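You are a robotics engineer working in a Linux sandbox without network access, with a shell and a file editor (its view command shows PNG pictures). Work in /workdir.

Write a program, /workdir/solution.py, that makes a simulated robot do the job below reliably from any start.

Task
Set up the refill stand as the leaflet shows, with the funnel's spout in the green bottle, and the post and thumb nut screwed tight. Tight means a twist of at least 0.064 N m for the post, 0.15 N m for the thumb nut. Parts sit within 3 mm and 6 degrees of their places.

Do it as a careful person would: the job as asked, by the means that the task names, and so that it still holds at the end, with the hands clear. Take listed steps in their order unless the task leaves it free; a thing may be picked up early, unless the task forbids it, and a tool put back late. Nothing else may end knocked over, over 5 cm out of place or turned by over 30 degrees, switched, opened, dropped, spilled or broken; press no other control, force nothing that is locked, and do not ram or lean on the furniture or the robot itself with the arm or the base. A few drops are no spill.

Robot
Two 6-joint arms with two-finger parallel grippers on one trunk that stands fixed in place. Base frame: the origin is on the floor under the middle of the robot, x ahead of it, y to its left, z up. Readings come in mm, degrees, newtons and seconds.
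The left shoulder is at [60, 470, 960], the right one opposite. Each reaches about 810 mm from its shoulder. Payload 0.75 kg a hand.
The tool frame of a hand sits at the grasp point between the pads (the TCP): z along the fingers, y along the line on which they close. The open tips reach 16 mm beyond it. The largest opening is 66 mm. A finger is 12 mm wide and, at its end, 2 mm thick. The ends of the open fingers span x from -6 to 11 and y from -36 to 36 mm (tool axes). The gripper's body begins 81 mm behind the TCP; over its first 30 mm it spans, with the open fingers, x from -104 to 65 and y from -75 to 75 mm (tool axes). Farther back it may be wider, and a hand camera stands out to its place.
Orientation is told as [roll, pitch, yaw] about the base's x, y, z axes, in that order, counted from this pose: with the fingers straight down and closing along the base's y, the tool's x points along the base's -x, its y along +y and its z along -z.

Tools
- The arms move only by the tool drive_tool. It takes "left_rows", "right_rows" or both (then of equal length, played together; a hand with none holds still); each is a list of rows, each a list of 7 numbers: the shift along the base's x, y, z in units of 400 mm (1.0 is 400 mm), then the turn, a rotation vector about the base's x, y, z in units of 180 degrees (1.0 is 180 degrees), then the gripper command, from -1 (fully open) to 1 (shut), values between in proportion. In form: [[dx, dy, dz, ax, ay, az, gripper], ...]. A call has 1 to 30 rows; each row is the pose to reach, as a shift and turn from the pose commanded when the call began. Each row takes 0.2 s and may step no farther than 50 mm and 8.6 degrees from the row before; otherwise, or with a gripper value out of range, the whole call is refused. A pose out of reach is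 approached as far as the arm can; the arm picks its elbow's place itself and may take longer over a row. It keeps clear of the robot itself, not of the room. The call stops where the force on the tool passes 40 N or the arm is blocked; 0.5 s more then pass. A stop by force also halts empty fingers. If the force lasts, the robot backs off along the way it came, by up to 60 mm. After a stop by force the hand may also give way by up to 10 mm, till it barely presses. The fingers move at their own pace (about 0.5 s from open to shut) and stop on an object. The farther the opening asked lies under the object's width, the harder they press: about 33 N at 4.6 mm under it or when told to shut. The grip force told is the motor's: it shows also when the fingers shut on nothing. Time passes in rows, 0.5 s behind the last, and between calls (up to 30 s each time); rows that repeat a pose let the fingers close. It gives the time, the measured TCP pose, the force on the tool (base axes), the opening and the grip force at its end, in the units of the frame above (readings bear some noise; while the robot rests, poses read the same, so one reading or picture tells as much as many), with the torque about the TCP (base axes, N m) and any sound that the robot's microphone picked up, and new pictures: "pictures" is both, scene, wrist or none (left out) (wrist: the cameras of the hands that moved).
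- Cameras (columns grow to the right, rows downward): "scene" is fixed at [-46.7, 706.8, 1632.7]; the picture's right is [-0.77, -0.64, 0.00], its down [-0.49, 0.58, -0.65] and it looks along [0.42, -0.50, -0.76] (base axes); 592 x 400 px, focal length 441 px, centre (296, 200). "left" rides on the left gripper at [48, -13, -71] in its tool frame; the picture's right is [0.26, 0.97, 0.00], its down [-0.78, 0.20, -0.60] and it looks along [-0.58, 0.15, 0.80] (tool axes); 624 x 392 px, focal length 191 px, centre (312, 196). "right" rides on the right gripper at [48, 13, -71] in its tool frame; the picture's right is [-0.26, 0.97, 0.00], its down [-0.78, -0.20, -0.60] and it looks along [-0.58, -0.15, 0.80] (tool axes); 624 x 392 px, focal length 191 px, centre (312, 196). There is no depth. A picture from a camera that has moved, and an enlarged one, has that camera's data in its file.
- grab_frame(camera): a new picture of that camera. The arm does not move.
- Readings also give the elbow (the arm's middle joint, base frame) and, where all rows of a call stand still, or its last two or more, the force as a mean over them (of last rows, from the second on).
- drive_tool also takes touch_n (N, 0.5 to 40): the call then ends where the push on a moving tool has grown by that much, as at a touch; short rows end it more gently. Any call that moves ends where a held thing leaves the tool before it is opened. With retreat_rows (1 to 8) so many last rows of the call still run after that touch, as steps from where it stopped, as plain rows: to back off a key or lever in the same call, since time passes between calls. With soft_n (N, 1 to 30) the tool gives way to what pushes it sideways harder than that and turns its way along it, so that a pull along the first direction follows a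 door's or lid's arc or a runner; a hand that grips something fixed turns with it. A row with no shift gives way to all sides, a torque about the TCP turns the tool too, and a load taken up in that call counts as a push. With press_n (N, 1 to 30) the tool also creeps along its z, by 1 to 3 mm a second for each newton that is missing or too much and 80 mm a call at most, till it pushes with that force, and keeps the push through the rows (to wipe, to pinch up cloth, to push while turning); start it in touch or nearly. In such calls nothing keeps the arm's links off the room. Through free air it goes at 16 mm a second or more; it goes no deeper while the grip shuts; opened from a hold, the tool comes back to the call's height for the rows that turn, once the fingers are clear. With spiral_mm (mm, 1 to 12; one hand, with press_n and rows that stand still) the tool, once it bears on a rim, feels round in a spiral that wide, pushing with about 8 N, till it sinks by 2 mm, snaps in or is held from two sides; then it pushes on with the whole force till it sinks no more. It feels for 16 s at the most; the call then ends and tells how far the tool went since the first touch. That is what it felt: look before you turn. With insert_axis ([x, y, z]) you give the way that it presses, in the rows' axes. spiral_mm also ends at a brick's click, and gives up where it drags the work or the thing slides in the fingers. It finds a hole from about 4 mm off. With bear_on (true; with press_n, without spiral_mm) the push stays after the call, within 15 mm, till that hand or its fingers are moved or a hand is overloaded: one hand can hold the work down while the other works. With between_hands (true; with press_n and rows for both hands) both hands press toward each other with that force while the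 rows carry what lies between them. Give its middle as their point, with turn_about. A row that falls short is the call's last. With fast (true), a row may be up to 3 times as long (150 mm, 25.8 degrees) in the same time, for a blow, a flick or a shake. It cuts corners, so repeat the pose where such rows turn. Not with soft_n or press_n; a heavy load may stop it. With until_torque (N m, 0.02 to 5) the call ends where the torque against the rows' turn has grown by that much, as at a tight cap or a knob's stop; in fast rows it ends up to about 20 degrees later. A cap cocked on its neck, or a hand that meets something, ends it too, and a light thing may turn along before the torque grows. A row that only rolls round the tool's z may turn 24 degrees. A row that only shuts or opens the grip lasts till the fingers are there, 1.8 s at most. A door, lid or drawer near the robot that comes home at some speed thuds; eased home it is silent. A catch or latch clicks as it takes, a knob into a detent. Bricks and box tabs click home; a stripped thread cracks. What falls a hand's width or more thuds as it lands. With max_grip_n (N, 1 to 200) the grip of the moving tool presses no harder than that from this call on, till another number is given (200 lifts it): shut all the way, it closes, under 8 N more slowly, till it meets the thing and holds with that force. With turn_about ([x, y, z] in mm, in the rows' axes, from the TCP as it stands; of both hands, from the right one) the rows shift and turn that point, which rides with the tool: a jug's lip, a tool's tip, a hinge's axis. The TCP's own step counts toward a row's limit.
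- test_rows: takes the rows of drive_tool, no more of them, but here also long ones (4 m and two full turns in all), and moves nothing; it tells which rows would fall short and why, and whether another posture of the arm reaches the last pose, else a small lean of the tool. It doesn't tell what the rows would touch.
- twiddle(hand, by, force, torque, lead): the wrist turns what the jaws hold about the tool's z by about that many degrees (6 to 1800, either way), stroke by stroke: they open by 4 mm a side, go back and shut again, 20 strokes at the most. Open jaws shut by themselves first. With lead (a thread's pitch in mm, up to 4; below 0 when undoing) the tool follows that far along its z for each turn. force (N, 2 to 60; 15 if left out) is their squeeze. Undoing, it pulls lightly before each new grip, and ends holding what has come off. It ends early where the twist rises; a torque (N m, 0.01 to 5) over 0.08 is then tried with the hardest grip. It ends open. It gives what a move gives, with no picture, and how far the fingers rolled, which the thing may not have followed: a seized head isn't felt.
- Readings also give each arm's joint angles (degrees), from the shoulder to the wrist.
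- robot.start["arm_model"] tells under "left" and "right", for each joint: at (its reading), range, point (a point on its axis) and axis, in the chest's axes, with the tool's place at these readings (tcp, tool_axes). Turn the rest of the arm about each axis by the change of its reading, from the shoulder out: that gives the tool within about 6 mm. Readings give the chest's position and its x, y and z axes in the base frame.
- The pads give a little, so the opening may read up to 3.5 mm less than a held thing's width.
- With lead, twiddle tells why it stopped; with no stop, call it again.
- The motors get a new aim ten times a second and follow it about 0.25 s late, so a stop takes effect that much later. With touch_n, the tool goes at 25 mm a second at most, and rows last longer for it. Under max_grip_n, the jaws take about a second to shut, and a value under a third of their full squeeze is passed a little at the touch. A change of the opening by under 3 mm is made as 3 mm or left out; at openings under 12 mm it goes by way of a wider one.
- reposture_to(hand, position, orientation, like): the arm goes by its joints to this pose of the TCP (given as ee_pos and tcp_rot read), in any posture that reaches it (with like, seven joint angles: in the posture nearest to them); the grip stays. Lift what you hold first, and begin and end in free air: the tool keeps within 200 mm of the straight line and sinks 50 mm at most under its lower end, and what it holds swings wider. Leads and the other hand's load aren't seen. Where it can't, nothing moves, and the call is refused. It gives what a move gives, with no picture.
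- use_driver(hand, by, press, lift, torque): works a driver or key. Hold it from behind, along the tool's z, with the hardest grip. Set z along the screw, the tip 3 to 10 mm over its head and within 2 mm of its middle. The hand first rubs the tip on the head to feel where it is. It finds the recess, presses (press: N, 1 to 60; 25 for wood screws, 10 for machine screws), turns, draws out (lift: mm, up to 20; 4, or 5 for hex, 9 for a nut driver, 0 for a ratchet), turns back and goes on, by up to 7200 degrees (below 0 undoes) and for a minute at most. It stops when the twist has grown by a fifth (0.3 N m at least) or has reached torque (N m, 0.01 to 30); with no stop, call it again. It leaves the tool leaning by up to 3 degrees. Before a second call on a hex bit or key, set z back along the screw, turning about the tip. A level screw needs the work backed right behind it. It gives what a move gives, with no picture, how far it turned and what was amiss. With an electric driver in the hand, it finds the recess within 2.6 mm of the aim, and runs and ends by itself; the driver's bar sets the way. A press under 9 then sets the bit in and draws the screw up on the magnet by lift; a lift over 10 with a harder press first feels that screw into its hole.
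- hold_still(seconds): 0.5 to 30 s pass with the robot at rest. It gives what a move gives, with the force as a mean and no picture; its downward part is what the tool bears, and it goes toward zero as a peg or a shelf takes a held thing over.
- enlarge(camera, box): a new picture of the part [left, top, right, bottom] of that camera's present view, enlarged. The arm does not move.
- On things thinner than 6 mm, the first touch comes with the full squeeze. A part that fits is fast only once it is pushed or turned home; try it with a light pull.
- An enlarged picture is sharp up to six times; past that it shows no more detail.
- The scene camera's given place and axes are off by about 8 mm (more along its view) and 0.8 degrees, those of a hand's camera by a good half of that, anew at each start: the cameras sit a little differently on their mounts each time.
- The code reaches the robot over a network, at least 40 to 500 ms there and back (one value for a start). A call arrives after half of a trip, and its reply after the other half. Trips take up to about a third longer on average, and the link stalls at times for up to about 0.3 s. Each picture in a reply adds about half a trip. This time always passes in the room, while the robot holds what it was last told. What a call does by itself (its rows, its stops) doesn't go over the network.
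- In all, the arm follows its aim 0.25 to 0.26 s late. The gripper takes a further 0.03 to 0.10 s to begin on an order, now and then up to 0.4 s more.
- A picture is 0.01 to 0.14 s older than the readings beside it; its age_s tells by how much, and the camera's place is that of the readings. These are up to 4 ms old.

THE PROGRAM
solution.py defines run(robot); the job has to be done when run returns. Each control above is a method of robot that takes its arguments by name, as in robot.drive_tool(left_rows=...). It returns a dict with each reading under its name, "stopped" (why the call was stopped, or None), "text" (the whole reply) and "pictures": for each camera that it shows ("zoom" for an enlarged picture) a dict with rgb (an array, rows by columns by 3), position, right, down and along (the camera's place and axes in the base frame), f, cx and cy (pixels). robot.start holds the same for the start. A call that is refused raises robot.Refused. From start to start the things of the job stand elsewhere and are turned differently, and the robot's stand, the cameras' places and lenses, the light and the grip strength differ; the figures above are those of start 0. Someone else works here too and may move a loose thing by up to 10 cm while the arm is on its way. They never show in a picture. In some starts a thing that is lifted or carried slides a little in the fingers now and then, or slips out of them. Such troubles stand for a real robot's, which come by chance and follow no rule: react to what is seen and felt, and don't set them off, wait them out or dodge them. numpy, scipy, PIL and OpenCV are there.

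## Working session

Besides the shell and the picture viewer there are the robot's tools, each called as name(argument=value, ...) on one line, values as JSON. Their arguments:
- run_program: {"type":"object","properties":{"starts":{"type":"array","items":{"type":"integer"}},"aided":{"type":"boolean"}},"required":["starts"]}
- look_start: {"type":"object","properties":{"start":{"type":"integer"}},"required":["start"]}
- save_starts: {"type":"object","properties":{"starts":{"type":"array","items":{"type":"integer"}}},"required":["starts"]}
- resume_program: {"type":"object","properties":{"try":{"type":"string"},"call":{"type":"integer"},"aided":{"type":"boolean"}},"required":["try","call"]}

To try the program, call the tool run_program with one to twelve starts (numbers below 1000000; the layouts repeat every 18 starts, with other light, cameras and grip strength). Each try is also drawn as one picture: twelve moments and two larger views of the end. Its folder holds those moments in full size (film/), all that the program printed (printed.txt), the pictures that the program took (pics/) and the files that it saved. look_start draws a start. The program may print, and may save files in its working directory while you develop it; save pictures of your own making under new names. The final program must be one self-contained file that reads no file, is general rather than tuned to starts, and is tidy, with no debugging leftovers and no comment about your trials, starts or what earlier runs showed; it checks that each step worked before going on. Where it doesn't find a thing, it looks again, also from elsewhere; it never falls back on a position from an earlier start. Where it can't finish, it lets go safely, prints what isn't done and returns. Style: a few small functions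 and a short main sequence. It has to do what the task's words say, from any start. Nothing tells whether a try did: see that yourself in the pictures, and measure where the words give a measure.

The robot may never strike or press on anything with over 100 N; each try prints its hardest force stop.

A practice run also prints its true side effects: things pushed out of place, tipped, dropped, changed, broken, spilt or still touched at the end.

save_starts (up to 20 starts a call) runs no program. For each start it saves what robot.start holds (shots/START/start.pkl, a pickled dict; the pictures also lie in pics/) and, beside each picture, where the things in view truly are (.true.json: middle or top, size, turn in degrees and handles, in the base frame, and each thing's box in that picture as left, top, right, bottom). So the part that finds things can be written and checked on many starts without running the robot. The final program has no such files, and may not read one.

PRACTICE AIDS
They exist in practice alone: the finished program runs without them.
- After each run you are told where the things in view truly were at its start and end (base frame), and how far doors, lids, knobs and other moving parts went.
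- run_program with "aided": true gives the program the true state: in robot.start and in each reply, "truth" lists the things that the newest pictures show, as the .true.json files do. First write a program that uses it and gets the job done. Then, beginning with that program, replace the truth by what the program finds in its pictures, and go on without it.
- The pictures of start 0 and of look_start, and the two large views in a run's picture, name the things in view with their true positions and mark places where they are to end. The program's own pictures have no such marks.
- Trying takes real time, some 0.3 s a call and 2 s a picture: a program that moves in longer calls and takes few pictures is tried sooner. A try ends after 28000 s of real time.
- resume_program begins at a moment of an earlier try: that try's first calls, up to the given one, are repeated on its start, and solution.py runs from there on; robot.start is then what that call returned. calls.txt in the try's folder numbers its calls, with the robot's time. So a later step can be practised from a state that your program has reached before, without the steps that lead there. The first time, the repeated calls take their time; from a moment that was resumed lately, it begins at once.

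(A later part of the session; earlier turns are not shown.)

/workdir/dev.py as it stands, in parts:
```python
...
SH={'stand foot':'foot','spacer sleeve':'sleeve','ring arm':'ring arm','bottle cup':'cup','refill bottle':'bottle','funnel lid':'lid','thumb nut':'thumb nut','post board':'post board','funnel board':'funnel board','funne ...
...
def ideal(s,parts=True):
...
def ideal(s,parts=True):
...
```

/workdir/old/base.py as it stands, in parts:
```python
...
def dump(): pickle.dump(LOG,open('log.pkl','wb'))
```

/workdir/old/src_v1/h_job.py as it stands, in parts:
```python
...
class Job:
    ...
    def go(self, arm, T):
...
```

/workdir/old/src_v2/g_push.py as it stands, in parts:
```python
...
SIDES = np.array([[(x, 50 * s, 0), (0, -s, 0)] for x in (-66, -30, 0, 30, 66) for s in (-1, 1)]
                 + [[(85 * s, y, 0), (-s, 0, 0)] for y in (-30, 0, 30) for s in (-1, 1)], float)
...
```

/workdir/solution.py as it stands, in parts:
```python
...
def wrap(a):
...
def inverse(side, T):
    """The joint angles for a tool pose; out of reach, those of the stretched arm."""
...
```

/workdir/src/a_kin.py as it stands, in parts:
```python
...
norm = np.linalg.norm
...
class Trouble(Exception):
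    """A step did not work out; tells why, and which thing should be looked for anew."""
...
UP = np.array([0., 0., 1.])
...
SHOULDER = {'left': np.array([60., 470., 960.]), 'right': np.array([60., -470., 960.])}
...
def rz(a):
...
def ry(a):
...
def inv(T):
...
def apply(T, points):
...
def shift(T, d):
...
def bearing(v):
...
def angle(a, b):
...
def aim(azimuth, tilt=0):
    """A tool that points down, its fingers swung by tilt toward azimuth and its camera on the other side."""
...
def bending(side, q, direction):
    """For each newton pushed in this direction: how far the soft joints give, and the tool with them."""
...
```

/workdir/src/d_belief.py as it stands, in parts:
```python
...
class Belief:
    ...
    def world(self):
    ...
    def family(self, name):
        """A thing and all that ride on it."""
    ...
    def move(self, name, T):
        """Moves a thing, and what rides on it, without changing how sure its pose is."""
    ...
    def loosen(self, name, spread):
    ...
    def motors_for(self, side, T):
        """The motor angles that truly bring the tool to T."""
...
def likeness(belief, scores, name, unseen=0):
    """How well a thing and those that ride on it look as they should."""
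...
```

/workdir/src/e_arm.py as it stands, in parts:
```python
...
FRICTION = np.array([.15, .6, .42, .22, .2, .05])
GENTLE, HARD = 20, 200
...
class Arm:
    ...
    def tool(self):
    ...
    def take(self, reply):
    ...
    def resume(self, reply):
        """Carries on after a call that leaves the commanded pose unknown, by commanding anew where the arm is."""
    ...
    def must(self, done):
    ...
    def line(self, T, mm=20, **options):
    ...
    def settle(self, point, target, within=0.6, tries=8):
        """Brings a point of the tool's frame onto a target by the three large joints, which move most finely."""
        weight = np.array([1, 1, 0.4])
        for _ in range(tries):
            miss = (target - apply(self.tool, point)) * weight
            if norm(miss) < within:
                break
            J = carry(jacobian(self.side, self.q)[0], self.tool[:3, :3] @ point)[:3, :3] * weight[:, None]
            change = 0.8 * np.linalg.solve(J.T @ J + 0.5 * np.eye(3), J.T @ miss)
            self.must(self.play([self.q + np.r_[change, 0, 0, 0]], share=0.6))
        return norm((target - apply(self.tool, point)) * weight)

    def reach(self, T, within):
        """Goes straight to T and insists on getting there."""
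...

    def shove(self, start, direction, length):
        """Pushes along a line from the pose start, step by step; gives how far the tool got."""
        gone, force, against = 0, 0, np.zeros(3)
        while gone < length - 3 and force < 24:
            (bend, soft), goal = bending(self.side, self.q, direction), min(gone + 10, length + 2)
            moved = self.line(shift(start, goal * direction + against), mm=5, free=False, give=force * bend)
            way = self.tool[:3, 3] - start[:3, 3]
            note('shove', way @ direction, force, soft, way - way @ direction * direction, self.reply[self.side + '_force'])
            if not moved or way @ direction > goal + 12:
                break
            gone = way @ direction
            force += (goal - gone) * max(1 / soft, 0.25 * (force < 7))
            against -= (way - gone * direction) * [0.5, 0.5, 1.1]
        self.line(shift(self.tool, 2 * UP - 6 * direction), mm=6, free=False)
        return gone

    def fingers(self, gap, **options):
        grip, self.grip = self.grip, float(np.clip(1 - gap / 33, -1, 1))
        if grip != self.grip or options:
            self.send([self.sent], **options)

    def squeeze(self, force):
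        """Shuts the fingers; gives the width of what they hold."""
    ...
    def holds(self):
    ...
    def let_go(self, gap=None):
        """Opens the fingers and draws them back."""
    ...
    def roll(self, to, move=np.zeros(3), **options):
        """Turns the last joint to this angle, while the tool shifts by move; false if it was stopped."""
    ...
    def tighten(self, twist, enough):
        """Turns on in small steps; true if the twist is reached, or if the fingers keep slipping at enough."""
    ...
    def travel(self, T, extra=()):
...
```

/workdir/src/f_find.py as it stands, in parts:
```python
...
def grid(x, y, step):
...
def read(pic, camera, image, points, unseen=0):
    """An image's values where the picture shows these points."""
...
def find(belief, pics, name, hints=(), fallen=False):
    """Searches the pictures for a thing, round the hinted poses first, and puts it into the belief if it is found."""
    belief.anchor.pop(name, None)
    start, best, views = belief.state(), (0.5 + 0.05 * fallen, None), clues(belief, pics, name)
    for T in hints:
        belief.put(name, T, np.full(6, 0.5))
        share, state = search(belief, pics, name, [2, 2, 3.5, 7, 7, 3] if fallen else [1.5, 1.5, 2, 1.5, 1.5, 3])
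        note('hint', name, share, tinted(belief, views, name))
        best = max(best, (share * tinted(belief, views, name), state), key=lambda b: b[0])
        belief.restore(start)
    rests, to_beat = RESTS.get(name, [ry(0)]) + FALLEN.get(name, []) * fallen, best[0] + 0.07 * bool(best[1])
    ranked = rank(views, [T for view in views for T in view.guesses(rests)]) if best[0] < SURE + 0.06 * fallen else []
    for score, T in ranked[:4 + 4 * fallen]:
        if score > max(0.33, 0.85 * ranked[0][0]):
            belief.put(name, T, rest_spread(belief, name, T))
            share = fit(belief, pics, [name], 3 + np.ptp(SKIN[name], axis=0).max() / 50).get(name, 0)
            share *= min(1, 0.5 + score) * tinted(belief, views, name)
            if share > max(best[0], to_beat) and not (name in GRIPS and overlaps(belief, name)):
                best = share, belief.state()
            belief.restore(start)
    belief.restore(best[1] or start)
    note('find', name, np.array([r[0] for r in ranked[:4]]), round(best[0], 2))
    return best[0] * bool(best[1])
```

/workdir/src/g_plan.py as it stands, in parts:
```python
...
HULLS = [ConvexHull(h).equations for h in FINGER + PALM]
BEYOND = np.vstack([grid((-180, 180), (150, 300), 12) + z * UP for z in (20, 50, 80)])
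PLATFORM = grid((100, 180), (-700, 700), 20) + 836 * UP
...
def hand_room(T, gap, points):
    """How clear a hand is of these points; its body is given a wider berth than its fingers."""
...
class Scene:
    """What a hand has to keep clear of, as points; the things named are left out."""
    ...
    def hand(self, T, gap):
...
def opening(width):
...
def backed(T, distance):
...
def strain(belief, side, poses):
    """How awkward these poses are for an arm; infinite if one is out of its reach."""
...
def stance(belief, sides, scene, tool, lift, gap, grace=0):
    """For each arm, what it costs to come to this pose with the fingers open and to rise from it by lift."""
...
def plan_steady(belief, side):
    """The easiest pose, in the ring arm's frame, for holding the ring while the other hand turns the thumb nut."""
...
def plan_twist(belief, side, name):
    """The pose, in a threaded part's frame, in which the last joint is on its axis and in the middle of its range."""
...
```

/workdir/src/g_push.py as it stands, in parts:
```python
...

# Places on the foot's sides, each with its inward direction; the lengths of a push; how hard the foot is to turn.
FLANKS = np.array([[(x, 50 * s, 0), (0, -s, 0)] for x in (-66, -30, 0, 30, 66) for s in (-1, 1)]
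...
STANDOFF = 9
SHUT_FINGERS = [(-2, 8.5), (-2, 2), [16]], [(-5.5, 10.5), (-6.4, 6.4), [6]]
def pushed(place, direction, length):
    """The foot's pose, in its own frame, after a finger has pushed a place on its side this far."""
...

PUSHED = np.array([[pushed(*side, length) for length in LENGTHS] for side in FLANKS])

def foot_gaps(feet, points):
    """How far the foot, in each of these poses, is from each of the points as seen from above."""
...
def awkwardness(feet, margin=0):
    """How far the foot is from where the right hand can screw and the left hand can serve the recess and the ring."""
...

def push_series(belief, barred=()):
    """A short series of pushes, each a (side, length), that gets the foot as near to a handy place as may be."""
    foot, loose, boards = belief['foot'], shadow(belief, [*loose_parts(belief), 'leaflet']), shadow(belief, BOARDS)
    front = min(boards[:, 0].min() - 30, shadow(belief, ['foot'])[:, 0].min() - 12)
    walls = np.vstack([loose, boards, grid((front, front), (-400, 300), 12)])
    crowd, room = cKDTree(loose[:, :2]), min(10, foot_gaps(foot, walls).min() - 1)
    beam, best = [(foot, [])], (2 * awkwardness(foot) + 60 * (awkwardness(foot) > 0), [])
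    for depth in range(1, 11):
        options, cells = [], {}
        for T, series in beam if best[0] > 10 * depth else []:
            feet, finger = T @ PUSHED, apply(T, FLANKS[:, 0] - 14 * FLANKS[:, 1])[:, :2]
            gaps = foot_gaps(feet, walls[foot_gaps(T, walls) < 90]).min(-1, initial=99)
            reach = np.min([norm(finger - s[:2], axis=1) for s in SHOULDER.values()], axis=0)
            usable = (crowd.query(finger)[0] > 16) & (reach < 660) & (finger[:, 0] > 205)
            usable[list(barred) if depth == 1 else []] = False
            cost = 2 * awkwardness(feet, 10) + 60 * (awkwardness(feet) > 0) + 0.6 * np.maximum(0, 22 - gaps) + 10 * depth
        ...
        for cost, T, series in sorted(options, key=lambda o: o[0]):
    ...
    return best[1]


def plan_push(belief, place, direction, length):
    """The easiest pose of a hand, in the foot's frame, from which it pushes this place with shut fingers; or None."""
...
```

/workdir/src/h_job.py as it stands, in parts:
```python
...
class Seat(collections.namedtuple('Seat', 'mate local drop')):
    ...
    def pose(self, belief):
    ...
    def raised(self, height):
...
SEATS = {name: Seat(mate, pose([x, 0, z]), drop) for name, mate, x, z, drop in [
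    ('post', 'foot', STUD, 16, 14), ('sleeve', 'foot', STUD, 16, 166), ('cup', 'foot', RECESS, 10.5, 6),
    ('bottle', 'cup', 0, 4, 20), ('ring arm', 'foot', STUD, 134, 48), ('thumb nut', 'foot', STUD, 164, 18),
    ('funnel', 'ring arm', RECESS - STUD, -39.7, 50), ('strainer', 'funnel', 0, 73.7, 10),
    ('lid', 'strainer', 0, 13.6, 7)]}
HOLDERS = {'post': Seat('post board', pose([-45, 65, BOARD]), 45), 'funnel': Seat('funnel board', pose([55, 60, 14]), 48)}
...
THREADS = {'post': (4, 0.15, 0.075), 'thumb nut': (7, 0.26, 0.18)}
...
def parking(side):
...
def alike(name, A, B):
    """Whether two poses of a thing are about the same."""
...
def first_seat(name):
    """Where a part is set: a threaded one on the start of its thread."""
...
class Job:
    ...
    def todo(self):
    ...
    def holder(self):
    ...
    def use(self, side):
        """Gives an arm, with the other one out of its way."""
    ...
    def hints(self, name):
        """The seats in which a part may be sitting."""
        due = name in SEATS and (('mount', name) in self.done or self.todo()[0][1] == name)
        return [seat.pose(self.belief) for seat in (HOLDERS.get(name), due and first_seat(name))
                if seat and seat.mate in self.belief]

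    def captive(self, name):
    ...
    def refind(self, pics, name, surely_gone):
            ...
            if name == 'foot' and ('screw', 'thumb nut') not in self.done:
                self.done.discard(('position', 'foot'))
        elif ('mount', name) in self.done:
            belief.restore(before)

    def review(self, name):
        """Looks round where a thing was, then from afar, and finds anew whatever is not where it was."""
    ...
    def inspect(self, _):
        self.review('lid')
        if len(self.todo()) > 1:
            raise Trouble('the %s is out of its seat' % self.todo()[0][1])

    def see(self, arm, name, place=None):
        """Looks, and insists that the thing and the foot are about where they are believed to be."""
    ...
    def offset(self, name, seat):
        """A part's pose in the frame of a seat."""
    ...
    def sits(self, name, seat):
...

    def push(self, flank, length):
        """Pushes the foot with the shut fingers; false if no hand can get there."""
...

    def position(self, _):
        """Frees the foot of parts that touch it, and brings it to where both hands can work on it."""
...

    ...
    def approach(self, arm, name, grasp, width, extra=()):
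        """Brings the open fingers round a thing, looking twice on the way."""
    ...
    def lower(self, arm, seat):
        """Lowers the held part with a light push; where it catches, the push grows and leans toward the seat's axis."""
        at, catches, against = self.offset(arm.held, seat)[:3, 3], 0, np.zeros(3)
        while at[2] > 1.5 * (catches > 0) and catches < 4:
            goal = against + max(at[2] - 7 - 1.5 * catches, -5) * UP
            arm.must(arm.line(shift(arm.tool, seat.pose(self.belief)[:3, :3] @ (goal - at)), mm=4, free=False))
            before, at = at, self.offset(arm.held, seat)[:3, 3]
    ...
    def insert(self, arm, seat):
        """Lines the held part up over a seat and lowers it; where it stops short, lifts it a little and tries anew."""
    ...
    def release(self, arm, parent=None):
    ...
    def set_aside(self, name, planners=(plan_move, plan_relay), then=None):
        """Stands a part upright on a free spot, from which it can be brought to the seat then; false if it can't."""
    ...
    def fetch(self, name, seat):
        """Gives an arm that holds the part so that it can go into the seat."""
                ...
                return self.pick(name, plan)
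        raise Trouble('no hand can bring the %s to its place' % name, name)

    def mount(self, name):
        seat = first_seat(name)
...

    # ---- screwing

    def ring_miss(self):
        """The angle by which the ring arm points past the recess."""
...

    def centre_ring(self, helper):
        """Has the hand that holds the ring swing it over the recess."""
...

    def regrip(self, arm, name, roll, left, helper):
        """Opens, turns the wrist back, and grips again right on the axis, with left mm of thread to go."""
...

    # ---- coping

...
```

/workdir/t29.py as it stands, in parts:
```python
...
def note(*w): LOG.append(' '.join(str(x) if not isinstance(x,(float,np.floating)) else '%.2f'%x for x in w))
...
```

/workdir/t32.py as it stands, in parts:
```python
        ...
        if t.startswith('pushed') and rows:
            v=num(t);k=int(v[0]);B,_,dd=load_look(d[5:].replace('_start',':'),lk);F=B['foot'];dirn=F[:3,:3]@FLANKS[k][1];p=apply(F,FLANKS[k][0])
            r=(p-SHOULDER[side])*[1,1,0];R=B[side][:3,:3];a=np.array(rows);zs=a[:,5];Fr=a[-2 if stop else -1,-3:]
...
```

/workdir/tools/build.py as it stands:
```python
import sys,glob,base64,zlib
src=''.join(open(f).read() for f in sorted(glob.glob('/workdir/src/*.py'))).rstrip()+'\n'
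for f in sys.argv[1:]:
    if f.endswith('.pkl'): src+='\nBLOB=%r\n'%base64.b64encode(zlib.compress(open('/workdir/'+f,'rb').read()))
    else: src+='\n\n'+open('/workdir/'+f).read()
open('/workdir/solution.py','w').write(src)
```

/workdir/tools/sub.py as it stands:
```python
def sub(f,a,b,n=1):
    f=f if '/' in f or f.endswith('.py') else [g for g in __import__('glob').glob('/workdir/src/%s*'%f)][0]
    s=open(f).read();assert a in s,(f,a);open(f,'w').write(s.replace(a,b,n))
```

```bash
cd /workdir; cat > e.py <<'E'
from tools.sub import sub
import re
def cut(f,a,b,new):
    p='/workdir/src/'+f;s=open(p).read();i=s.index(a);j=s.index(b,i) if b else len(s);open(p,'w').write(s[:i]+new+s[j:])

cut('e_arm.py','    def shove(','    def fingers(','''    def shove(self, start, direction, length):
        """Pushes along a line from the pose start, as hard as it takes to keep going; gives the way that the tool went."""
        gone, force, step = 0, 0, 10
        for _ in range(length // 3 + 8):
            (bend, soft), goal = bending(self.side, self.q, direction), min(gone + step, length + 2)
            moved = self.line(shift(start, goal * direction), mm=5, free=False, give=force * bend)
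            way = self.tool[:3, 3] - start[:3, 3]
            gone, step = way @ direction, 10 if way @ direction > gone + 2.5 else 4
            note('shove', gone, force, soft, way - gone * direction, self.reply[self.side + '_force'])
            if not moved or gone > min(goal + 15, length - 3) or force > 22 or way[2] > 9:
                break
            force += min((goal - gone) / soft, 3) if step == 10 else 2.5
        self.resume(self.reply)
        return way * [1, 1, 0]

''')
sub('e','''        weight = np.array([1, 1, 0.4])
        for _ in range(tries):''','''        weight, droop = np.array([1, 1, 0.4]), self.droop
        for _ in range(tries):''')
sub('e','''share=0.6))
''','''share=0.6))
            self.droop = np.clip(self.droop, droop - 2 * FRICTION, droop + 2 * FRICTION)
''')

cut('g_push.py','# Places on','LENGTHS','''# The pushes, each a place and a direction: against the foot's sides, then with its stud in the fingers.
FLANKS = ([[(x, 50 * s, 0), (0, -s, 0)] for x in (-66, -30, 0, 30, 66) for s in (-1, 1)]
          + [[(85 * s, y, 0), (-s, 0, 0)] for y in (-30, 0, 30) for s in (-1, 1)])
PUSHES = np.array(FLANKS + [[(STUD, 0, 0), rz(a)[:, 0]] for a in range(0, 360, 30)])
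BY_STUD = np.arange(len(PUSHES)) >= len(FLANKS)
''')
sub('g_push','for side in FLANKS])','for side in PUSHES])')
sub('g_push','''def push_series(belief, barred=()):
    """A short series of pushes, each a (side, length), that gets the foot as near to a handy place as may be."""''','''def within_reach(foot):
    """For each push, whether a hand can make it: fingers that pull toward the shoulder can't lean away from it."""
    out = apply(foot, PUSHES[:, 0])[:, :2] - np.array([SHOULDER[side][:2] for side in SIDES])[:, None]
    outward = (out * (PUSHES[:, 1] @ foot[:2, :3].T)).sum(-1) / norm(out, axis=-1)
    limit = np.where(BY_STUD, 630, np.interp(outward, [-1, -0.4, 0, 0.7], [510, 540, 610, 660]))
    return (norm(out, axis=-1) < limit).any(0)


def push_series(belief, barred=()):
    """A short series of pushes, each with its length, that gets the foot as near to a handy place as may be."""''')
sub('g_push','''            feet, finger = T @ PUSHED, apply(T, FLANKS[:, 0] - 14 * FLANKS[:, 1])[:, :2]''','''            feet, finger = T @ PUSHED, apply(T, PUSHES[:, 0] - 14 * PUSHES[:, 1])[:, :2]''')
sub('g_push','''            reach = np.min([norm(finger - s[:2], axis=1) for s in SHOULDER.values()], axis=0)
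            usable = (crowd.query(finger)[0] > 16) & (reach < 660) & (finger[:, 0] > 205)
''','''            usable = (crowd.query(finger)[0] > 16) & within_reach(T) & (finger[:, 0] > 205) & ~(BY_STUD & built)
''')
sub('g_push','''    beam, best = [(foot''','''    built = len(belief.family('foot')) > 1
    beam, best = [(foot''')
cut('g_push.py','def plan_push',None,'''def push_poses(push, outward):
    """The tool's poses for a push, in the foot's frame, with their costs. Slanting fingers would ride over its edge."""
    place, direction = PUSHES[push]
    for lean, tilt, quarter in itertools.product((0, 8, 16, 25), (0, 12, -12, 25), range(4)):
        R = rz(outward) @ ry(-lean) @ rz(-outward) @ aim(bearing(direction) + 90 * quarter, tilt)
        end, shank = (np.array(list(itertools.product(*span))) @ R.T for span in SHUT_FINGERS)
        wedge = max(0, (shank @ direction).max() - (end @ direction).max())
        if BY_STUD[push] and quarter % 2 and not tilt:
            yield lean / 4, pose(place + 22 * UP - R @ [3, 0, 14], R)
        elif not BY_STUD[push] and wedge < 2.3:
            tip = place - direction * (STANDOFF + (end @ direction).max() + wedge) - R[:, 2] * 16 * (1 - np.abs(direction))
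            yield (lean + abs(tilt)) / 8 + 1.5 * wedge, pose([tip[0], tip[1], 5 - end[:, 2].min()], R)


def plan_push(belief, push, length):
    """The easiest pose of a hand, in the foot's frame, from which it makes a push; or None."""
    foot, best, gap = belief['foot'], Plan(np.inf), 26 * BY_STUD[push]
    now, later = Scene(belief, 'foot'), Scene(belief, *belief.family('foot'))
    for side in SIDES:
        for cost, start in push_poses(push, bearing(PUSHES[push, 0] - apply(inv(foot), SHOULDER[side]))):
            for scene, way in (now, 0), (later, (STANDOFF + length) / 2), (later, STANDOFF + length):
                if cost < best.cost:
                    cost += stance(belief, [side], scene, foot @ shift(start, way * PUSHES[push, 1]), 50, gap)[0] / 3
            best = min(best, Plan(cost, side, start, gap), key=lambda plan: plan.cost)
    return best if best.side else None
''')
sub('g_plan','grid((-180, 180), (150, 300), 12)','grid((-204, 204), (150, 300), 12)')

cut('h_job.py','    def push(','    def position(','''    def push(self, push, length):
        """Pushes the foot with the shut fingers or drags it by its stud; false if it does not get far."""
        belief, (place, direction), plan = self.belief, PUSHES[push], plan_push(self.belief, push, length)
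        if not plan:
            note('no plan', push)
            return False
        arm, free_way = self.use(plan.side), STANDOFF * (not plan.width)
        arm.fingers(plan.width)
        arm.travel(shift(belief['foot'] @ plan.grasp, 45 * UP))
        for height in (20, 0):
            self.see(arm, 'foot')
            arm.reach(shift(belief['foot'] @ plan.grasp, height * UP), 1.5)
        if plan.width and not 4 < arm.squeeze(HARD) < 12:
            raise Trouble('the stud is not gripped', 'foot')
        foot = belief['foot']
        way = arm.shove(foot @ plan.grasp, foot[:3, :3] @ direction, free_way + length) @ foot[:3, :3] - free_way * direction
        arm.fingers(plan.width)
        arm.line(shift(arm.tool, 55 * UP), mm=15)
        if way @ direction > 0:
            belief.move('foot', foot @ pushed(place, way / norm(way), norm(way)))
        note('pushed', push, length, way @ direction, belief['foot'][:3, 3], bearing(belief['foot'][:, 0]), way)
        belief.loosen('foot', [6, 6, .1, .1, .1, 5])
        self.see(arm, 'foot')
        note('   seen', belief['foot'][:3, 3], bearing(belief['foot'][:, 0]))
        return way @ direction > 0.4 * length

''')
sub('h','''        at, catches, against = self.offset(arm.held, seat)[:3, 3], 0, np.zeros(3)
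''','''        at, catches, against = self.offset(arm.held, seat)[:3, 3], 0, np.zeros(3)
        axes = seat.pose(self.belief)[:3, :3]
        home = shift(arm.tool, -axes @ at)
''')
sub('h','''arm.line(shift(arm.tool, seat.pose(self.belief)[:3, :3] @ (goal - at)), mm=4, free=False))''','''arm.line(shift(home, axes @ goal), mm=4, free=False))''')
sub('h','''        due = name in SEATS and (('mount', name) in self.done or self.todo()[0][1] == name)
        return [seat.pose(self.belief) for seat in (HOLDERS.get(name), due and first_seat(name))
                if seat and seat.mate in self.belief]
''','''        due = name in SEATS and all(('mount', n) in self.done for n in itertools.takewhile(name.__ne__, SEATS))
        seats = HOLDERS.get(name), due and first_seat(name), due and name in THREADS and SEATS[name]
        return [seat.pose(self.belief) for seat in seats if seat and seat.mate in self.belief]
''')
sub('h','''        raise Trouble('no hand can bring the %s to its place' % name, name)
''','''        self.done.discard(('position', 'foot'))
        raise Trouble('no hand can bring the %s to its place' % name, name)
''')
cut('h_job.py','    def mount(','    # ---- screwing','''    def set_in(self, name, seat):
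        arm = self.holder() or self.fetch(name, seat)
        self.insert(self.use(arm.side), seat)
        self.release(arm, 'foot')
        if not self.sits(name, seat):
            raise Trouble('the %s does not sit right' % name, name)

    def mount(self, name):
        belief, seat = self.belief, first_seat(name)
        if self.holder() or not self.sits(name, seat):
            self.set_in(name, seat)
            if name == 'thumb nut' and self.offset(name, seat)[2, 3] < -4.5:
                self.turn_nut_over()
        belief.put(name, belief[name], [.5, .5, .5, .5, .5, 1], 'foot')
        if name == 'funnel':
            self.check_ring()

    def turn_nut_over(self):
        """The nut's thread takes only one way up, and its two faces look alike."""
        name = 'thumb nut'
        self.belief.put(name, self.belief[name] @ pose(14 * UP, ry(180)), [1, 1, 1, 1, 1, 1], 'foot')
        self.set_in(name, first_seat(name))

''')
sub('h','''    def centre_ring(''','''    def check_ring(self):
        if abs(self.ring_miss()) > 2.5:
            self.done.discard(('screw', 'thumb nut'))
            raise Trouble('the ring is not over the bottle')

    def centre_ring(''')
cut('h_job.py','    def regrip(','    # ---- coping','''    def regrip(self, arm, name, roll, left, helper=None):
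        """Opens, turns the wrist back, and grips again right on the axis, with left mm of thread to go."""
        belief, seat, (height, arm.width) = self.belief, SEATS[name], GRIPS[name][0]
        arm.fingers(arm.width + 14)
        arm.must(arm.roll(roll))
        belief.loosen('foot', [2, 2, .05, .05, .05, 1.5])
        belief.put(name, seat.raised(left).pose(belief), [.3, .3, 1.2 if helper else 0.4, .5, .5, 1], 'foot')
        if helper:
            self.centre_ring(helper)
        self.see(arm, 'foot', apply(seat.pose(belief), height * UP))
        miss = arm.settle(8 * UP, apply(seat.pose(belief), (height + 1.5 + left / 2) * UP), 0.6, 4)
        note('regrip', miss, self.offset(name, seat)[:3, 3])
        if miss > 5 or abs(arm.squeeze(HARD) - arm.width + 1) > 2.5:
            raise Trouble('the %s is not gripped' % name, name)

    def wind(self, arm, name, left, helper):
        """Turns a part down the last mm of its thread, stroke by stroke; true once two grips have felt it tight."""
        belief, seat, (length, twist, enough) = self.belief, SEATS[name], THREADS[name]
        home, felt = seat.pose(belief)[:3, 3], False
        for _ in range(length + 7):
            self.regrip(arm, name, -150, left, helper)
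            creep = (seat.pose(belief)[:3, 3] - home) * [1, 1, 0]
            free = arm.roll(150, -1.8 * UP - creep * min(0.6, 4 / (norm(creep) + 1e-6)), until_torque=0.4 * twist)
            note('stroke', free, arm.q[5], creep, arm.reply['right_moment'], arm.droop)
            if not arm.holds():
                raise Trouble('the fingers slid off the %s' % name, name)
            left = max(0, left - (arm.q[5] + 150) / 290)
            if not free or left == 0 and not helper:
                self.regrip(arm, name, -30, left, helper)
                felt, before = arm.tighten(twist, enough), felt or not free
                if felt and before:
                    return True
        return False

    def screw(self, name):
        belief, seat, length, width = self.belief, SEATS[name], THREADS[name][0], GRIPS[name][0][1]
        for part in 'lid', 'strainer', 'funnel':
            if part in belief.family('foot') and self.sits(part, SEATS[part]):
                self.done.discard(('mount', part))
                self.set_aside(part)
        arm, helper = self.use('right'), self.arms['left'] if name != 'post' else None
        left = np.clip(self.offset(name, seat)[2, 3], 0, length) if helper else length
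        belief.put(name, seat.raised(left).pose(belief), [.3, .3, 1, .5, .5, 1], 'foot')
        self.approach(arm, name, plan_twist(belief, arm.side, name), width)
        if helper:
            self.approach(helper, 'ring arm', plan_steady(belief, helper.side), 46, [apply(belief['post'], SWEEP)])
            if abs(helper.squeeze(8) - 45) > 4:
                raise Trouble('the ring is not gripped', 'ring arm')
            if left < 3 and abs(self.ring_miss()) > 1.5:
                self.regrip(arm, name, 100, left)
                arm.roll(-100, 0.7 * UP)
        tight = self.wind(arm, name, left, helper)
        arm.fingers(opening(width))
        belief.loosen('foot', [2, 2, .05, .05, .05, 1.5])
        belief.put(name, seat.pose(belief), [.3, .3, .3, .3, .3, 1], 'foot')
        if helper:
            helper.let_go(66)
            belief.loosen('ring arm', [0, 0, .1, .5, .5, 1.5])
            self.see(helper, 'ring arm')
            helper.travel(parking(helper.side), [apply(belief['post'], SWEEP)])
            note('ring miss', self.ring_miss())
        arm.line(backed(arm.tool, 50), mm=12)
        self.see(arm, 'foot')
        if not tight:
            if helper:
                self.turn_nut_over()
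            raise Trouble('the %s is not tight' % name)
        if helper:
            self.check_ring()

''')
sub('h','''        self.review('lid')
''','''        self.review('lid')
        self.check_ring()
''')
sub('f','''            share = fit(belief, pics, [name], 3 + np.ptp(SKIN[name], axis=0).max() / 50).get(name, 0)
''','''            share = likeness(belief, fit(belief, pics, belief.family(name), 3 + np.ptp(SKIN[name], axis=0).max() / 50), name)
''')
E
python3 e.py; cat tools/sub.py; sed -i 's/FLANKS\[k\]/PUSHES[k]/' t30.py t32.py; sed -i 's/out+=. pushes %d.%len(ser)/out+=" pushes %s"%" ".join("%d:%d"%x for x in ser)/' t30.py; export OMP_NUM_THREADS=1; time python3 t30.py
```

```text
def sub(f,a,b,n=1):
    f=f if '/' in f or f.endswith('.py') else [g for g in __import__('glob').glob('/workdir/src/%s*'%f)][0]
    s=open(f).read();assert a in s,(f,a);open(f,'w').write(s.replace(a,b,n))
 0 yaw  -34 recess 714 stud 563 awk 179 pushes 25:65 8:65 8:65 1:65 -> yaw   47 recess 660 awk 0 cup None
 1 yaw  158 recess 671 stud 599 awk 69 pushes 16:50 19:65 -> yaw  137 recess 655 awk 0 cup 20.2 left tilt 30
 2 yaw -180 recess 576 stud 591 awk 61 pushes 16:50 4:36 17:12 -> yaw  178 recess 582 awk 0 cup 17.2 left tilt 10
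 3 yaw  168 recess 592 stud 467 awk 0 pushes  -> yaw  168 recess 592 awk 0 cup 17.4 left tilt 10
 4 yaw   41 recess 683 stud 507 awk 8 pushes 6:24 -> yaw   45 recess 659 awk 0 cup 21.0 left tilt 30
 5 yaw   98 recess 685 stud 435 awk 10 pushes 4:65 -> yaw   98 recess 665 awk 0 cup 21.0 left tilt 30
 6 yaw   91 recess 579 stud 479 awk 0 pushes  -> yaw   91 recess 579 awk 0 cup 17.1 left tilt 10
 7 yaw   31 recess 671 stud 562 awk 41 pushes 23:24 6:36 24:36 -> yaw   51 recess 657 awk 0 cup 20.5 left tilt 30
 8 yaw  131 recess 637 stud 456 awk 0 pushes  -> yaw  131 recess 637 awk 0 cup 19.6 left tilt 30
 9 yaw   23 recess 611 stud 565 awk 56 pushes 23:50 8:50 -> yaw   46 recess 573 awk 0 cup 16.6 left tilt 0
10 yaw   15 recess 575 stud 495 awk 33 pushes 1:50 8:50 -> yaw   45 recess 561 awk 0 cup 15.9 left tilt 0
11 yaw  153 recess 638 stud 511 awk 0 pushes  -> yaw  153 recess 638 awk 0 cup 20.7 left tilt 30
12 yaw -158 recess 681 stud 569 awk 68 pushes 9:50 17:65 -> yaw  175 recess 639 awk 0 cup 19.9 left tilt 30
13 yaw  -70 recess 763 stud 552 awk 265 pushes 25:65 8:65 25:65 8:36 8:50 1:65 8:65 -> yaw   57 recess 660 awk 0 cup 21.4 left tilt 45
14 yaw  -89 recess 678 stud 578 awk 177 pushes 14:65 9:65 9:65 9:65 19:65 -> yaw -179 recess 618 awk 0 cup 19.5 left tilt 20
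15 yaw   19 recess 551 stud 568 awk 65 pushes 24:65 6:50 -> yaw   45 recess 522 awk 0 cup 15.4 left tilt 0
16 yaw   17 recess 633 stud 471 awk 30 pushes 24:36 8:65 -> yaw   47 recess 596 awk 0 cup 18.0 left tilt 10
17 yaw  -23 recess 637 stud 579 awk 139 pushes 1:65 8:65 3:50 8:65 -> yaw   47 recess 604 awk 0 cup 18.6 left tilt 10
real	0m57.310s
user	0m56.271s
sys	0m0.505s
```

```bash
cd /workdir; cat > e.py <<'E'
from tools.sub import sub
sub('h','''stroke by stroke; true once two grips have felt it tight."""''','''stroke by stroke, till two grips have felt it tight.

        Gives whether it is tight, and whether the last stroke ran free."""''')
sub('h','''                if felt and before:
                    return True
        return False
''','''                if felt and before:
                    return True, False
        return False, free
''')
sub('h','tight = self.wind(','tight, spins = self.wind(')
sub('h','''            if helper:
                self.turn_nut_over()''','''            if helper and spins:
                self.turn_nut_over()''')
E
python3 e.py; cat > t44.py <<'E'
from dev import *
for s in map(int,sys.argv[1:]):
    B=ideal(s);out='%2d'%s;barred=[]
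    for _ in range(14):
        ser=push_series(B,barred)
        if not ser: break
        k,l=ser[0];t=time.time();p=plan_push(B,k,l)
        if p:
            T=B['foot']@p.grasp;out+=' | %d:%d %s c%.0f t%.0f'%(k,l,p.side[0],p.cost,angle(T[:3,2],-UP));barred=[]
            B.move('foot',B['foot']@pushed(*PUSHES[k],l))
        else: out+=' | %d:%d NONE'%(k,l);barred.append(k)
    print(out,'awk %.0f'%awkwardness(B['foot']),flush=True)
E
export OMP_NUM_THREADS=1; nproc; time (for g in "0 1 2 4" "5 7 9 10" "12 13" "14 15 16 17"; do python3 t44.py $g & done; wait)
```

```text
1
 5 | 4:65 r c7 t0 awk 0
12 | 9:50 r c6 t12 | 17:65 r c2 t0 awk 0
 7 | 23:24 r c1 t0 | 6:36 r c10 t21 | 24:36 r c1 t0 awk 0
 9 | 23:50 r c2 t0 | 8:50 r c12 t16 awk 0
 0 | 25:65 r c2 t0 | 8:65 r c6 t12 | 1:65 r c7 t0 | 8:65 r c9 t16 awk 0
10 | 1:50 r c7 t0 | 8:50 r c8 t8 awk 0
 1 | 16:50 r c4 t8 | 19:65 r c2 t0 awk 0
 2 | 16:50 r c3 t0 | 4:36 l c6 t12 | 17:12 r c1 t0 awk 0
 4 | 6:24 r c9 t8 awk 0
13 | 25:65 r c1 t0 | 8:65 r c8 t12 | 25:65 r c1 t0 | 8:36 r c8 t8 | 8:50 r c8 t12 | 1:65 r c6 t12 | 8:65 r c8 t8 awk 0
14 | 14:65 NONE | 17:50 r c3 t0 | 9:65 NONE | 17:36 r c5 t0 | 7:65 NONE | 9:65 NONE | 0:12 r c6 t12 | 7:65 NONE | 9:50 NONE | 23:36 r c5 t8 | 9:65 NONE | 17:24 r c6 t0 | 7:65 NONE | 9:65 NONE awk 204
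15 | 24:65 r c2 t0 | 6:50 r c8 t8 awk 0
16 | 24:36 r c1 t0 | 8:65 r c8 t8 awk 0
17 | 1:65 l c6 t12 | 8:50 r c18 t46 | 1:50 l c7 t12 | 8:65 r c9 t16 awk 0
real	0m12.396s
user	0m18.031s
sys	0m2.029s
```

```bash
cd /workdir; cat > t45.py <<'E'
from dev import *
B=ideal(3,False)
for b in BOARDS: B.move(b,shift(B[b],[900,0,0]))
B.anchor.pop('leaflet',None)
k=4
for a in range(-180,181,15):
    ok=[]
    for r in range(440,700,20):
        p=SHOULDER['right']+rz(45)[:,0]*r;p[2]=750;R=rz(45+a-bearing(PUSHES[k,1]))
        B.put('foot',pose(p-R@PUSHES[k,0],R),[1]*6)
        SIDES=('right',);pl=plan_push(B,k,50);ok.append('%3.0f'%pl.cost if pl else '  .')
    print('%4d %5.2f'%(a,np.cos(np.radians(a))),''.join(ok))
print(' '*10,''.join('%3d'%(r//10) for r in range(440,700,20)))
E
python3 t45.py
```

```text
-180 -1.00   6  6  6  6  7  7  8 14 14 13 13 13 13
-165 -0.97   6  6  6  6  7  7  8 13 13 12 12 12 12
-150 -0.87   6  6  6  6  7  7  8 13 12 12 12 12 12
-135 -0.71   6  6  6  6  6  7  8 11 13 12 12 11 12
-120 -0.50   6  6  6  6  6  7  8 10 11 12 12 12 12
-105 -0.26   6  6  6  6  6  6  7  8  9 11 12 13 13
 -90  0.00   6  6  6  6  6  6  7  7  8  9 10 12  .
 -75  0.26   6  6  6  6  6  6  6  7  8  9  9 11 13
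 -60  0.50   6  6  6  6  6  6  6  7  7  8  9 11 12
 -45  0.71   6  6  6  6  6  6  6  7  7  8  9 11 11
 -30  0.87   6  6  6  6  6  6  6  7  7  8 10 12 12
 -15  0.97   8  8  8  7  7  7  7  7  8  9 10 12 12
   0  1.00   8  8  7  7  7  7  7  7  8  9 10 13 13
  15  0.97   8  8  8  7  7  7  7  7  8  9 10 13  .
  30  0.87   6  6  6  6  6  6  6  7  7  8 10 12 17
  45  0.71   6  6  6  6  6  6  6  7  7  8  9 11  .
  60  0.50   6  6  6  6  6  6  6  7  7  8  9 11  .
  75  0.26   6  6  6  6  6  6  6  7  8  9  9 11  .
  90  0.00   6  6  6  6  6  6  7  7  8  9 10 12  .
 105 -0.26   6  6  6  6  6  6  7  8  9 11 12  .  .
 120 -0.50   6  6  6  6  6  7  8 10 11 13 15  .  .
 135 -0.71   6  6  6  6  6  7  8 11 13  .  .  .  .
 150 -0.87   6  6  6  6  7  7  8  .  .  .  .  .  .
 165 -0.97   6  6  6  6  7  7  8  .  .  .  .  .  .
 180 -1.00   6  6  6  6  7  7  8 14 14 13 13 13 13
            44 46 48 50 52 54 56 58 60 62 64 66 68
```

```bash
cd /workdir; cat > t46.py <<'E'
from dev import *
import collections
box=collections.defaultdict(list)
for s in range(18):
    B=ideal(s);P=inv(B['post board']);seen={}
    for f in glob.glob(f'/workdir/shots/{s}/pics/*.true.json'):
        d=json.load(open(f));d=d if isinstance(d,list) else d.get('things') or list(d.values())[0]
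        for t in d:
            if t['name'] not in SH and 'centre' in t: seen[t['name']]=t
    for n,t in seen.items():
        if 'corners' in t and t['corners']: pts=np.array(t['corners'],float)
        elif 'size' in t:
            sz=np.array(t['size'])/2;pts=np.array([t['centre']+rz(t.get('yaw') or 0)@(sz*k) for k in itertools.product((-1,1),repeat=3)])
        else: pts=np.array([t['centre']],float)
        l=apply(P,pts);box[n].append(np.r_[l.min(0),l.max(0),s])
for n,v in box.items():
    v=np.array(v);print(n,len(v),'min',v[:,:3].min(0).round(),'max',v[:,3:6].max(0).round())
    if 'basket' in n or 'crumpled' in n: print(v[:,[0,3,1,5,6]].round().astype(int).tolist())
E
python3 t46.py
```

```text
crumpled wet wipe 16 min [-204.  155.    3.] max [ 48. 330.  28.]
[[-127, -41, 172, 28, 2], [-110, -17, 199, 28, 3], [-120, -40, 193, 28, 4], [-108, -37, 155, 28, 5], [-82, 16, 192, 28, 6], [-134, -52, 188, 28, 7], [-104, -1, 206, 28, 8], [-53, 48, 176, 28, 9], [-134, -47, 182, 28, 10], [-145, -63, 188, 28, 11], [-204, -124, 166, 28, 12], [-100, -10, 196, 28, 13], [-164, -93, 180, 28, 14], [-115, -18, 196, 28, 15], [-89, -7, 178, 28, 16], [-145, -71, 167, 28, 17]]
fresh wet wipe 12 min [-61. 181.   9.] max [178. 383.   9.]
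pack of wet wipes 12 min [-86. 142.  10.] max [204. 420.  10.]
plastic basket 1 min [-145.  162.   -0.] max [119. 514.  76.]
[[-145, 119, 162, 76, 4]]
elbow rub flip lid 1 min [-427.  471.  143.] max [-427.  471.  143.]
night lotion flip lid 1 min [-505.  479.  143.] max [-505.  479.  143.]
```

```bash
cd /workdir; cat > e.py <<'E'
from tools.sub import sub
sub('g_plan','grid((-204, 204), (150, 300), 12)','grid((-180, 180), (156, 300), 12)')
sub('g_push','''    crowd, room = cKDTree(loose[:, :2]), min(10, foot_gaps(foot, walls).min() - 1)
''','''    crowd = cKDTree(np.vstack([loose, apply(belief['post board'], BEYOND)])[:, :2])
    room = min(10, foot_gaps(foot, walls).min() - 1)
''')
sub('g_push','[510, 540, 610, 660]','[545, 560, 620, 660]')
E
python3 e.py; export OMP_NUM_THREADS=1; time python3 t44.py 0 1 2 12 13 14 17
```

```text
 0 | 25:65 r c2 t0 | 8:65 r c6 t12 | 1:65 r c7 t0 | 8:65 r c8 t21 awk 0
 1 | 16:50 r c4 t8 | 19:65 r c2 t0 awk 0
 2 | 16:50 r c3 t0 | 4:36 l c6 t12 | 17:12 r c1 t0 awk 0
12 | 9:50 r c6 t12 | 17:65 r c2 t0 awk 0
13 | 25:65 r c1 t0 | 8:65 r c8 t12 | 25:65 r c1 t0 | 8:36 r c8 t8 | 8:50 r c8 t12 | 1:65 r c6 t12 | 8:65 r c8 t8 awk 0
14 | 9:65 NONE | 14:65 NONE | 17:50 r c3 t0 | 7:65 NONE | 11:12 r c14 t11 | 7:65 NONE | 14:36 NONE | 17:36 r c3 t0 | 5:50 NONE | 24:36 r c2 t0 | 7:65 NONE | 14:24 NONE | 23:12 r c2 t0 | 7:65 NONE awk 184
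17 | 1:65 l c6 t12 | 8:50 r c18 t46 | 1:50 l c7 t12 | 8:65 r c9 t25 awk 0
real	0m17.669s
user	0m15.541s
sys	0m2.029s
```

```bash
cd /workdir; cat > t47.py <<'E'
from dev import *
B=ideal(14);F=B['foot']
for n,T in B.world().items(): print(n,T[:3,3].round(),round(bearing(T[:,0])))
for push in (9,14,7):
    now=Scene(B,'foot')
    for side in SIDES:
        for cost,start in push_poses(push,bearing(PUSHES[push,0]-apply(inv(F),SHOULDER[side]))):
            T=F@start;st=strain(B,side,[T,backed(T,50),shift(T,50*UP)])
            if side=='right': print(push,side,'%.1f'%cost,T[:3,3].round(),T[:3,2].round(2),T[:3,0].round(2),'strain %.1f'%st,'clear %.1f'%now.hand(T,0),B.motors_for(side,T).round())
E
python3 t47.py | cut -c1-170
```

```text
foot [426. -72. 750.] -89
sleeve [ 398. -397.  756.] -94
ring arm [ 287. -273.  756.] 22
cup [266. 199. 756.] -74
bottle [412. 262. 756.] -107
funnel [464. 108. 756.] -170
strainer [372.  82. 756.] 66
lid [344. 161. 756.] -74
post [ 405. -298.  756.] -94
thumb nut [ 448. -320.  755.] 169
funnel board [347. 162. 750.] -74
post board [ 337. -338.  750.] -94
leaflet [532. 128. 750.] 3
9 right 3.0 [ 497. -137.  771.] [ 0.  0. -1.] [-1.   -0.02 -0.  ] strain 0.1 clear 3.9 [37. 53. 61. -0. 66. 36.]
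9 right 3.5 [ 493. -137.  772.] [-0.21 -0.   -0.98] [ 0.98  0.02 -0.21] strain 3.6 clear -0.6 [  35.   61.   45.    7.   84. -147.]
9 right 1.5 [ 498. -137.  771.] [-0.21 -0.   -0.98] [-0.98 -0.02  0.21] strain 4.7 clear 1.4 [35. 63. 42.  7. 85. 33.]
9 right 3.1 [ 495. -137.  773.] [-0.42 -0.01 -0.91] [ 0.91  0.02 -0.42] strain inf clear -2.4 [  33.   79.   11.   14.  111. -146.]
9 right 4.0 [ 497. -138.  771.] [-0.1   0.08 -0.99] [-0.99 -0.03  0.1 ] strain 0.4 clear -1.5 [35. 55. 58.  8. 69. 30.]
9 right 4.3 [ 493. -138.  773.] [-0.32  0.07 -0.94] [ 0.95  0.05 -0.32] strain inf clear -5.7 [  33.   66.   37.   14.   91. -151.]
9 right 6.8 [ 497. -139.  771.] [ 0.01  0.17 -0.99] [-1.   -0.03 -0.01] strain 0.0 clear 0.9 [34. 49. 70.  9. 55. 27.]
9 right 7.2 [ 493. -139.  773.] [-0.22  0.16 -0.96] [ 0.98  0.07 -0.21] strain 1.1 clear -6.6 [  32.   57.   55.   15.   75. -156.]
14 right 3.0 [454.  33. 771.] [-0.  0. -1.] [ 0.02 -1.   -0.  ] strain inf clear 7.0 [ 52.  78.  11.   0.  91. -39.]
14 right 3.5 [454.  29. 772.] [ 0.   -0.21 -0.98] [-0.02  0.98 -0.21] strain inf clear -16.0 [ 54.  78.  11.  -7. 100. 142.]
14 right 1.5 [454.  34. 771.] [ 0.   -0.21 -0.98] [ 0.02 -0.98  0.21] strain inf clear 0.3 [ 54.  78.  11.  -7. 100. -37.]
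14 right 3.1 [454.  31. 773.] [ 0.01 -0.42 -0.91] [-0.02  0.91 -0.42] strain inf clear -16.9 [ 56.  79.  11. -15. 110. 143.]
14 right 4.0 [453.  34. 771.] [ 0.09 -0.1  -0.99] [ 0.   -0.99  0.1 ] strain inf clear 7.0 [ 54.  78.  11.  -8.  93. -36.]
14 right 4.3 [453.  30. 773.] [ 0.09 -0.32 -0.94] [ 0.02  0.95 -0.32] strain inf clear -16.3 [ 56.  79.  11. -15. 103. 145.]
14 right 6.7 [451.  33. 771.] [ 0.18  0.01 -0.98] [-0.   -1.   -0.01] strain inf clear 7.0 [ 55.  78.  11.  -8.  85. -35.]
14 right 7.0 [452.  29. 773.] [ 0.17 -0.22 -0.96] [ 0.04  0.98 -0.22] strain inf clear -16.0 [ 57.  78.  11. -15.  95. 147.]
7 right 3.0 [ 496. -101.  771.] [ 0.  0. -1.] [-1.   -0.02 -0.  ] strain 1.9 clear -4.4 [40. 58. 50. -0. 71. 39.]
7 right 3.5 [ 492. -101.  772.] [-0.21 -0.   -0.98] [ 0.98  0.02 -0.21] strain inf clear 7.0 [  38.   71.   26.    7.   93. -143.]
7 right 1.5 [ 497. -101.  771.] [-0.21 -0.   -0.98] [-0.98 -0.02  0.21] strain inf clear -8.7 [38. 75. 17.  7. 97. 37.]
7 right 3.1 [ 494. -101.  773.] [-0.42 -0.01 -0.91] [ 0.91  0.02 -0.42] strain inf clear -10.0 [  36.   79.   11.   15.  110. -143.]
7 right 4.0 [ 497. -102.  771.] [-0.1   0.09 -0.99] [-0.99 -0.03  0.1 ] strain 2.7 clear -0.4 [37. 60. 47.  8. 75. 34.]
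7 right 4.3 [ 493. -102.  773.] [-0.33  0.08 -0.94] [ 0.95  0.05 -0.32] strain inf clear -2.9 [  35.   79.   11.   15.  103. -145.]
7 right 6.7 [ 496. -104.  771.] [-0.    0.18 -0.98] [-1.   -0.04 -0.01] strain 0.1 clear -0.1 [37. 53. 62. 10. 59. 31.]
7 right 7.0 [ 492. -104.  773.] [-0.23  0.17 -0.96] [ 0.97  0.08 -0.22] strain 4.4 clear -5.3 [  35.   62.   43.   16.   80. -152.]
```

```bash
cd /workdir; cat > t47.py <<'E'
from dev import *
B=ideal(14);F=B['foot'];push=9
now=Scene(B,'foot');cost,start=next(push_poses(push,0))
for way in 0,37,74:
    T=F@shift(start,way*PUSHES[push,1])
    for P in (T,backed(T,20),backed(T,50)):
        p=apply(inv(P),now.points);best=None
        r=[hand_room(P,0,x[None]) for x in now.points[norm(now.points-P[:3,3],axis=1)<200]];pts=now.points[norm(now.points-P[:3,3],axis=1)<200]
        print(way,P[:3,3].round(),'%.1f'%now.hand(P,0),pts[np.argmin(r)].round())
E
python3 t47.py | cut -c1-170
```

```text
0 [ 497. -137.  771.] 3.9 [ 505. -169.  800.]
0 [ 497. -137.  791.] -3.0 [ 505. -169.  830.]
0 [ 497. -137.  821.] 20.3 [ 505. -169.  830.]
37 [ 460. -137.  771.] 7.0 [ 504. -193.  830.]
37 [ 460. -137.  791.] 16.4 [ 504. -181.  830.]
37 [ 460. -137.  821.] 34.7 [ 505. -169.  830.]
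74 [ 423. -138.  771.] 7.0 [ 505. -169.  830.]
74 [ 423. -138.  791.] 27.0 [ 504. -181.  830.]
74 [ 423. -138.  821.] 51.1 [ 504. -193.  830.]
```

```bash
cd /workdir; cat > e.py <<'E'
from tools.sub import sub
sub('g_plan','grid((-180, 180), (156, 300), 12)','grid((-156, 180), (156, 300), 12)')
sub('g_push','''def push_series(belief, barred=()):''','''def marks(foot):
    """For each push, numbers that tell where on the table it starts and which way it goes."""
    return np.c_[apply(foot, PUSHES[:, 0]), 60 * PUSHES[:, 1] @ foot[:3, :3].T]


def push_series(belief, barred=()):''')
sub('g_push','''            usable[list(barred) if depth == 1 else []] = False
''','''            for mark in barred:
                usable &= norm(marks(T) - mark, axis=1) > 28
''')
sub('g_push','''as near to a handy place as may be."""''','''as near to a handy place as may be.

    Pushes like those whose marks are barred are left out."""''')
sub('h','''            barred = [] if self.push(*series[0]) else barred + [series[0][0]]
''','''            if not self.push(*series[0]):
                barred.append(marks(belief['foot'])[series[0][0]])
''')
E
python3 e.py; sed -i 's/;barred=\[\]$//; s/barred.append(k)/barred.append(marks(B["foot"])[k])/; s/out=.%2d.%s$/out="%2d"%s;barred=[]/' t44.py; cat t44.py | head -5; export OMP_NUM_THREADS=1; time python3 t44.py 0 1 2 12 13 14 17
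```

```text
from dev import *
for s in map(int,sys.argv[1:]):
    B=ideal(s);out="%2d"%s;barred=[]
    for _ in range(14):
        ser=push_series(B,barred)
 0 | 25:65 r c2 t0 | 8:65 r c6 t12 | 1:65 r c7 t0 | 8:65 r c8 t21 awk 0
 1 | 16:50 r c4 t8 | 19:65 r c2 t0 awk 0
 2 | 16:50 r c3 t0 | 4:36 l c6 t12 | 17:12 r c1 t0 awk 0
12 | 9:50 r c6 t12 | 17:65 r c2 t0 awk 0
13 | 25:65 r c1 t0 | 8:65 r c8 t12 | 25:65 r c1 t0 | 8:36 r c8 t8 | 8:50 r c8 t12 | 1:65 r c6 t12 | 8:65 r c8 t8 awk 0
14 | 9:65 r c7 t0 | 18:65 r c2 t0 | 9:65 r c7 t0 | 0:65 l c10 t29 | 17:65 r c1 t0 awk 0
17 | 1:65 l c6 t12 | 8:50 r c18 t46 | 1:50 l c7 t12 | 8:65 r c9 t25 awk 0
real	0m10.173s
user	0m9.121s
sys	0m0.992s
```

```bash
cd /workdir; cat > exp.py <<'E'
_screw=Job.screw
def _exp(self,name):
    _screw(self,name)
    arm=self.use('right');B=self.belief;self.done.update(STEPS)
    def yaw():
        arm.robot.grab_frame(camera='right');return _TRUTH['post']['yaw']-_TRUTH['foot']['yaw']
    self.approach(arm,'post',plan_twist(B,'right','post'),12)
    self.regrip(arm,'post',60,0);y0=yaw();note('EXP grip',arm.reply['right_grasp_force'],arm.gap)
    arm.roll(-90);L=wrap(yaw()-y0);note('EXP loosened',L)
    self.regrip(arm,'post',-140,0);L=wrap(yaw()-y0)
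    if L>50: arm.roll(-140+L-45)
    rows=[]
    for k in range(28):
        arm.roll(inverse('right',arm.sent)[5]+4);arm.take(arm.robot.hold_still(seconds=1.))
        rows.append((inverse('right',arm.sent)[5],arm.q[5],arm.reply['right_moment'][2],-wrap(yaw()-y0)))
    rows=np.array(rows);note('EXP cmd-q',rows[:,0]-rows[:,1]);note('EXP q',(rows[:,1]-rows[0,1]).round());note('EXP Mz',rows[:,2]);note('EXP yaw',rows[:,3])
    pickle.dump(rows,open('exp.pkl','wb'))
    self.regrip(arm,'post',-60,0);note('EXP regripped',-wrap(yaw()-y0))
    r=arm.robot.twiddle(hand='right',by=90,torque=0.3,force=60,lead=1.25);arm.resume(r)
    note('EXP twiddle',-wrap(yaw()-y0),r['text'].split('\n')[0:2],r['stopped'],[l for l in r['text'].split('\n') if 'twist' in l or 'roll' in l])
    arm.let_go(40)
Job.screw=_exp
E
python3 tools/build.py devlog.py exp.py; python3 -c "import ast;ast.parse(open('solution.py').read())"
```

```text
(no output)
```

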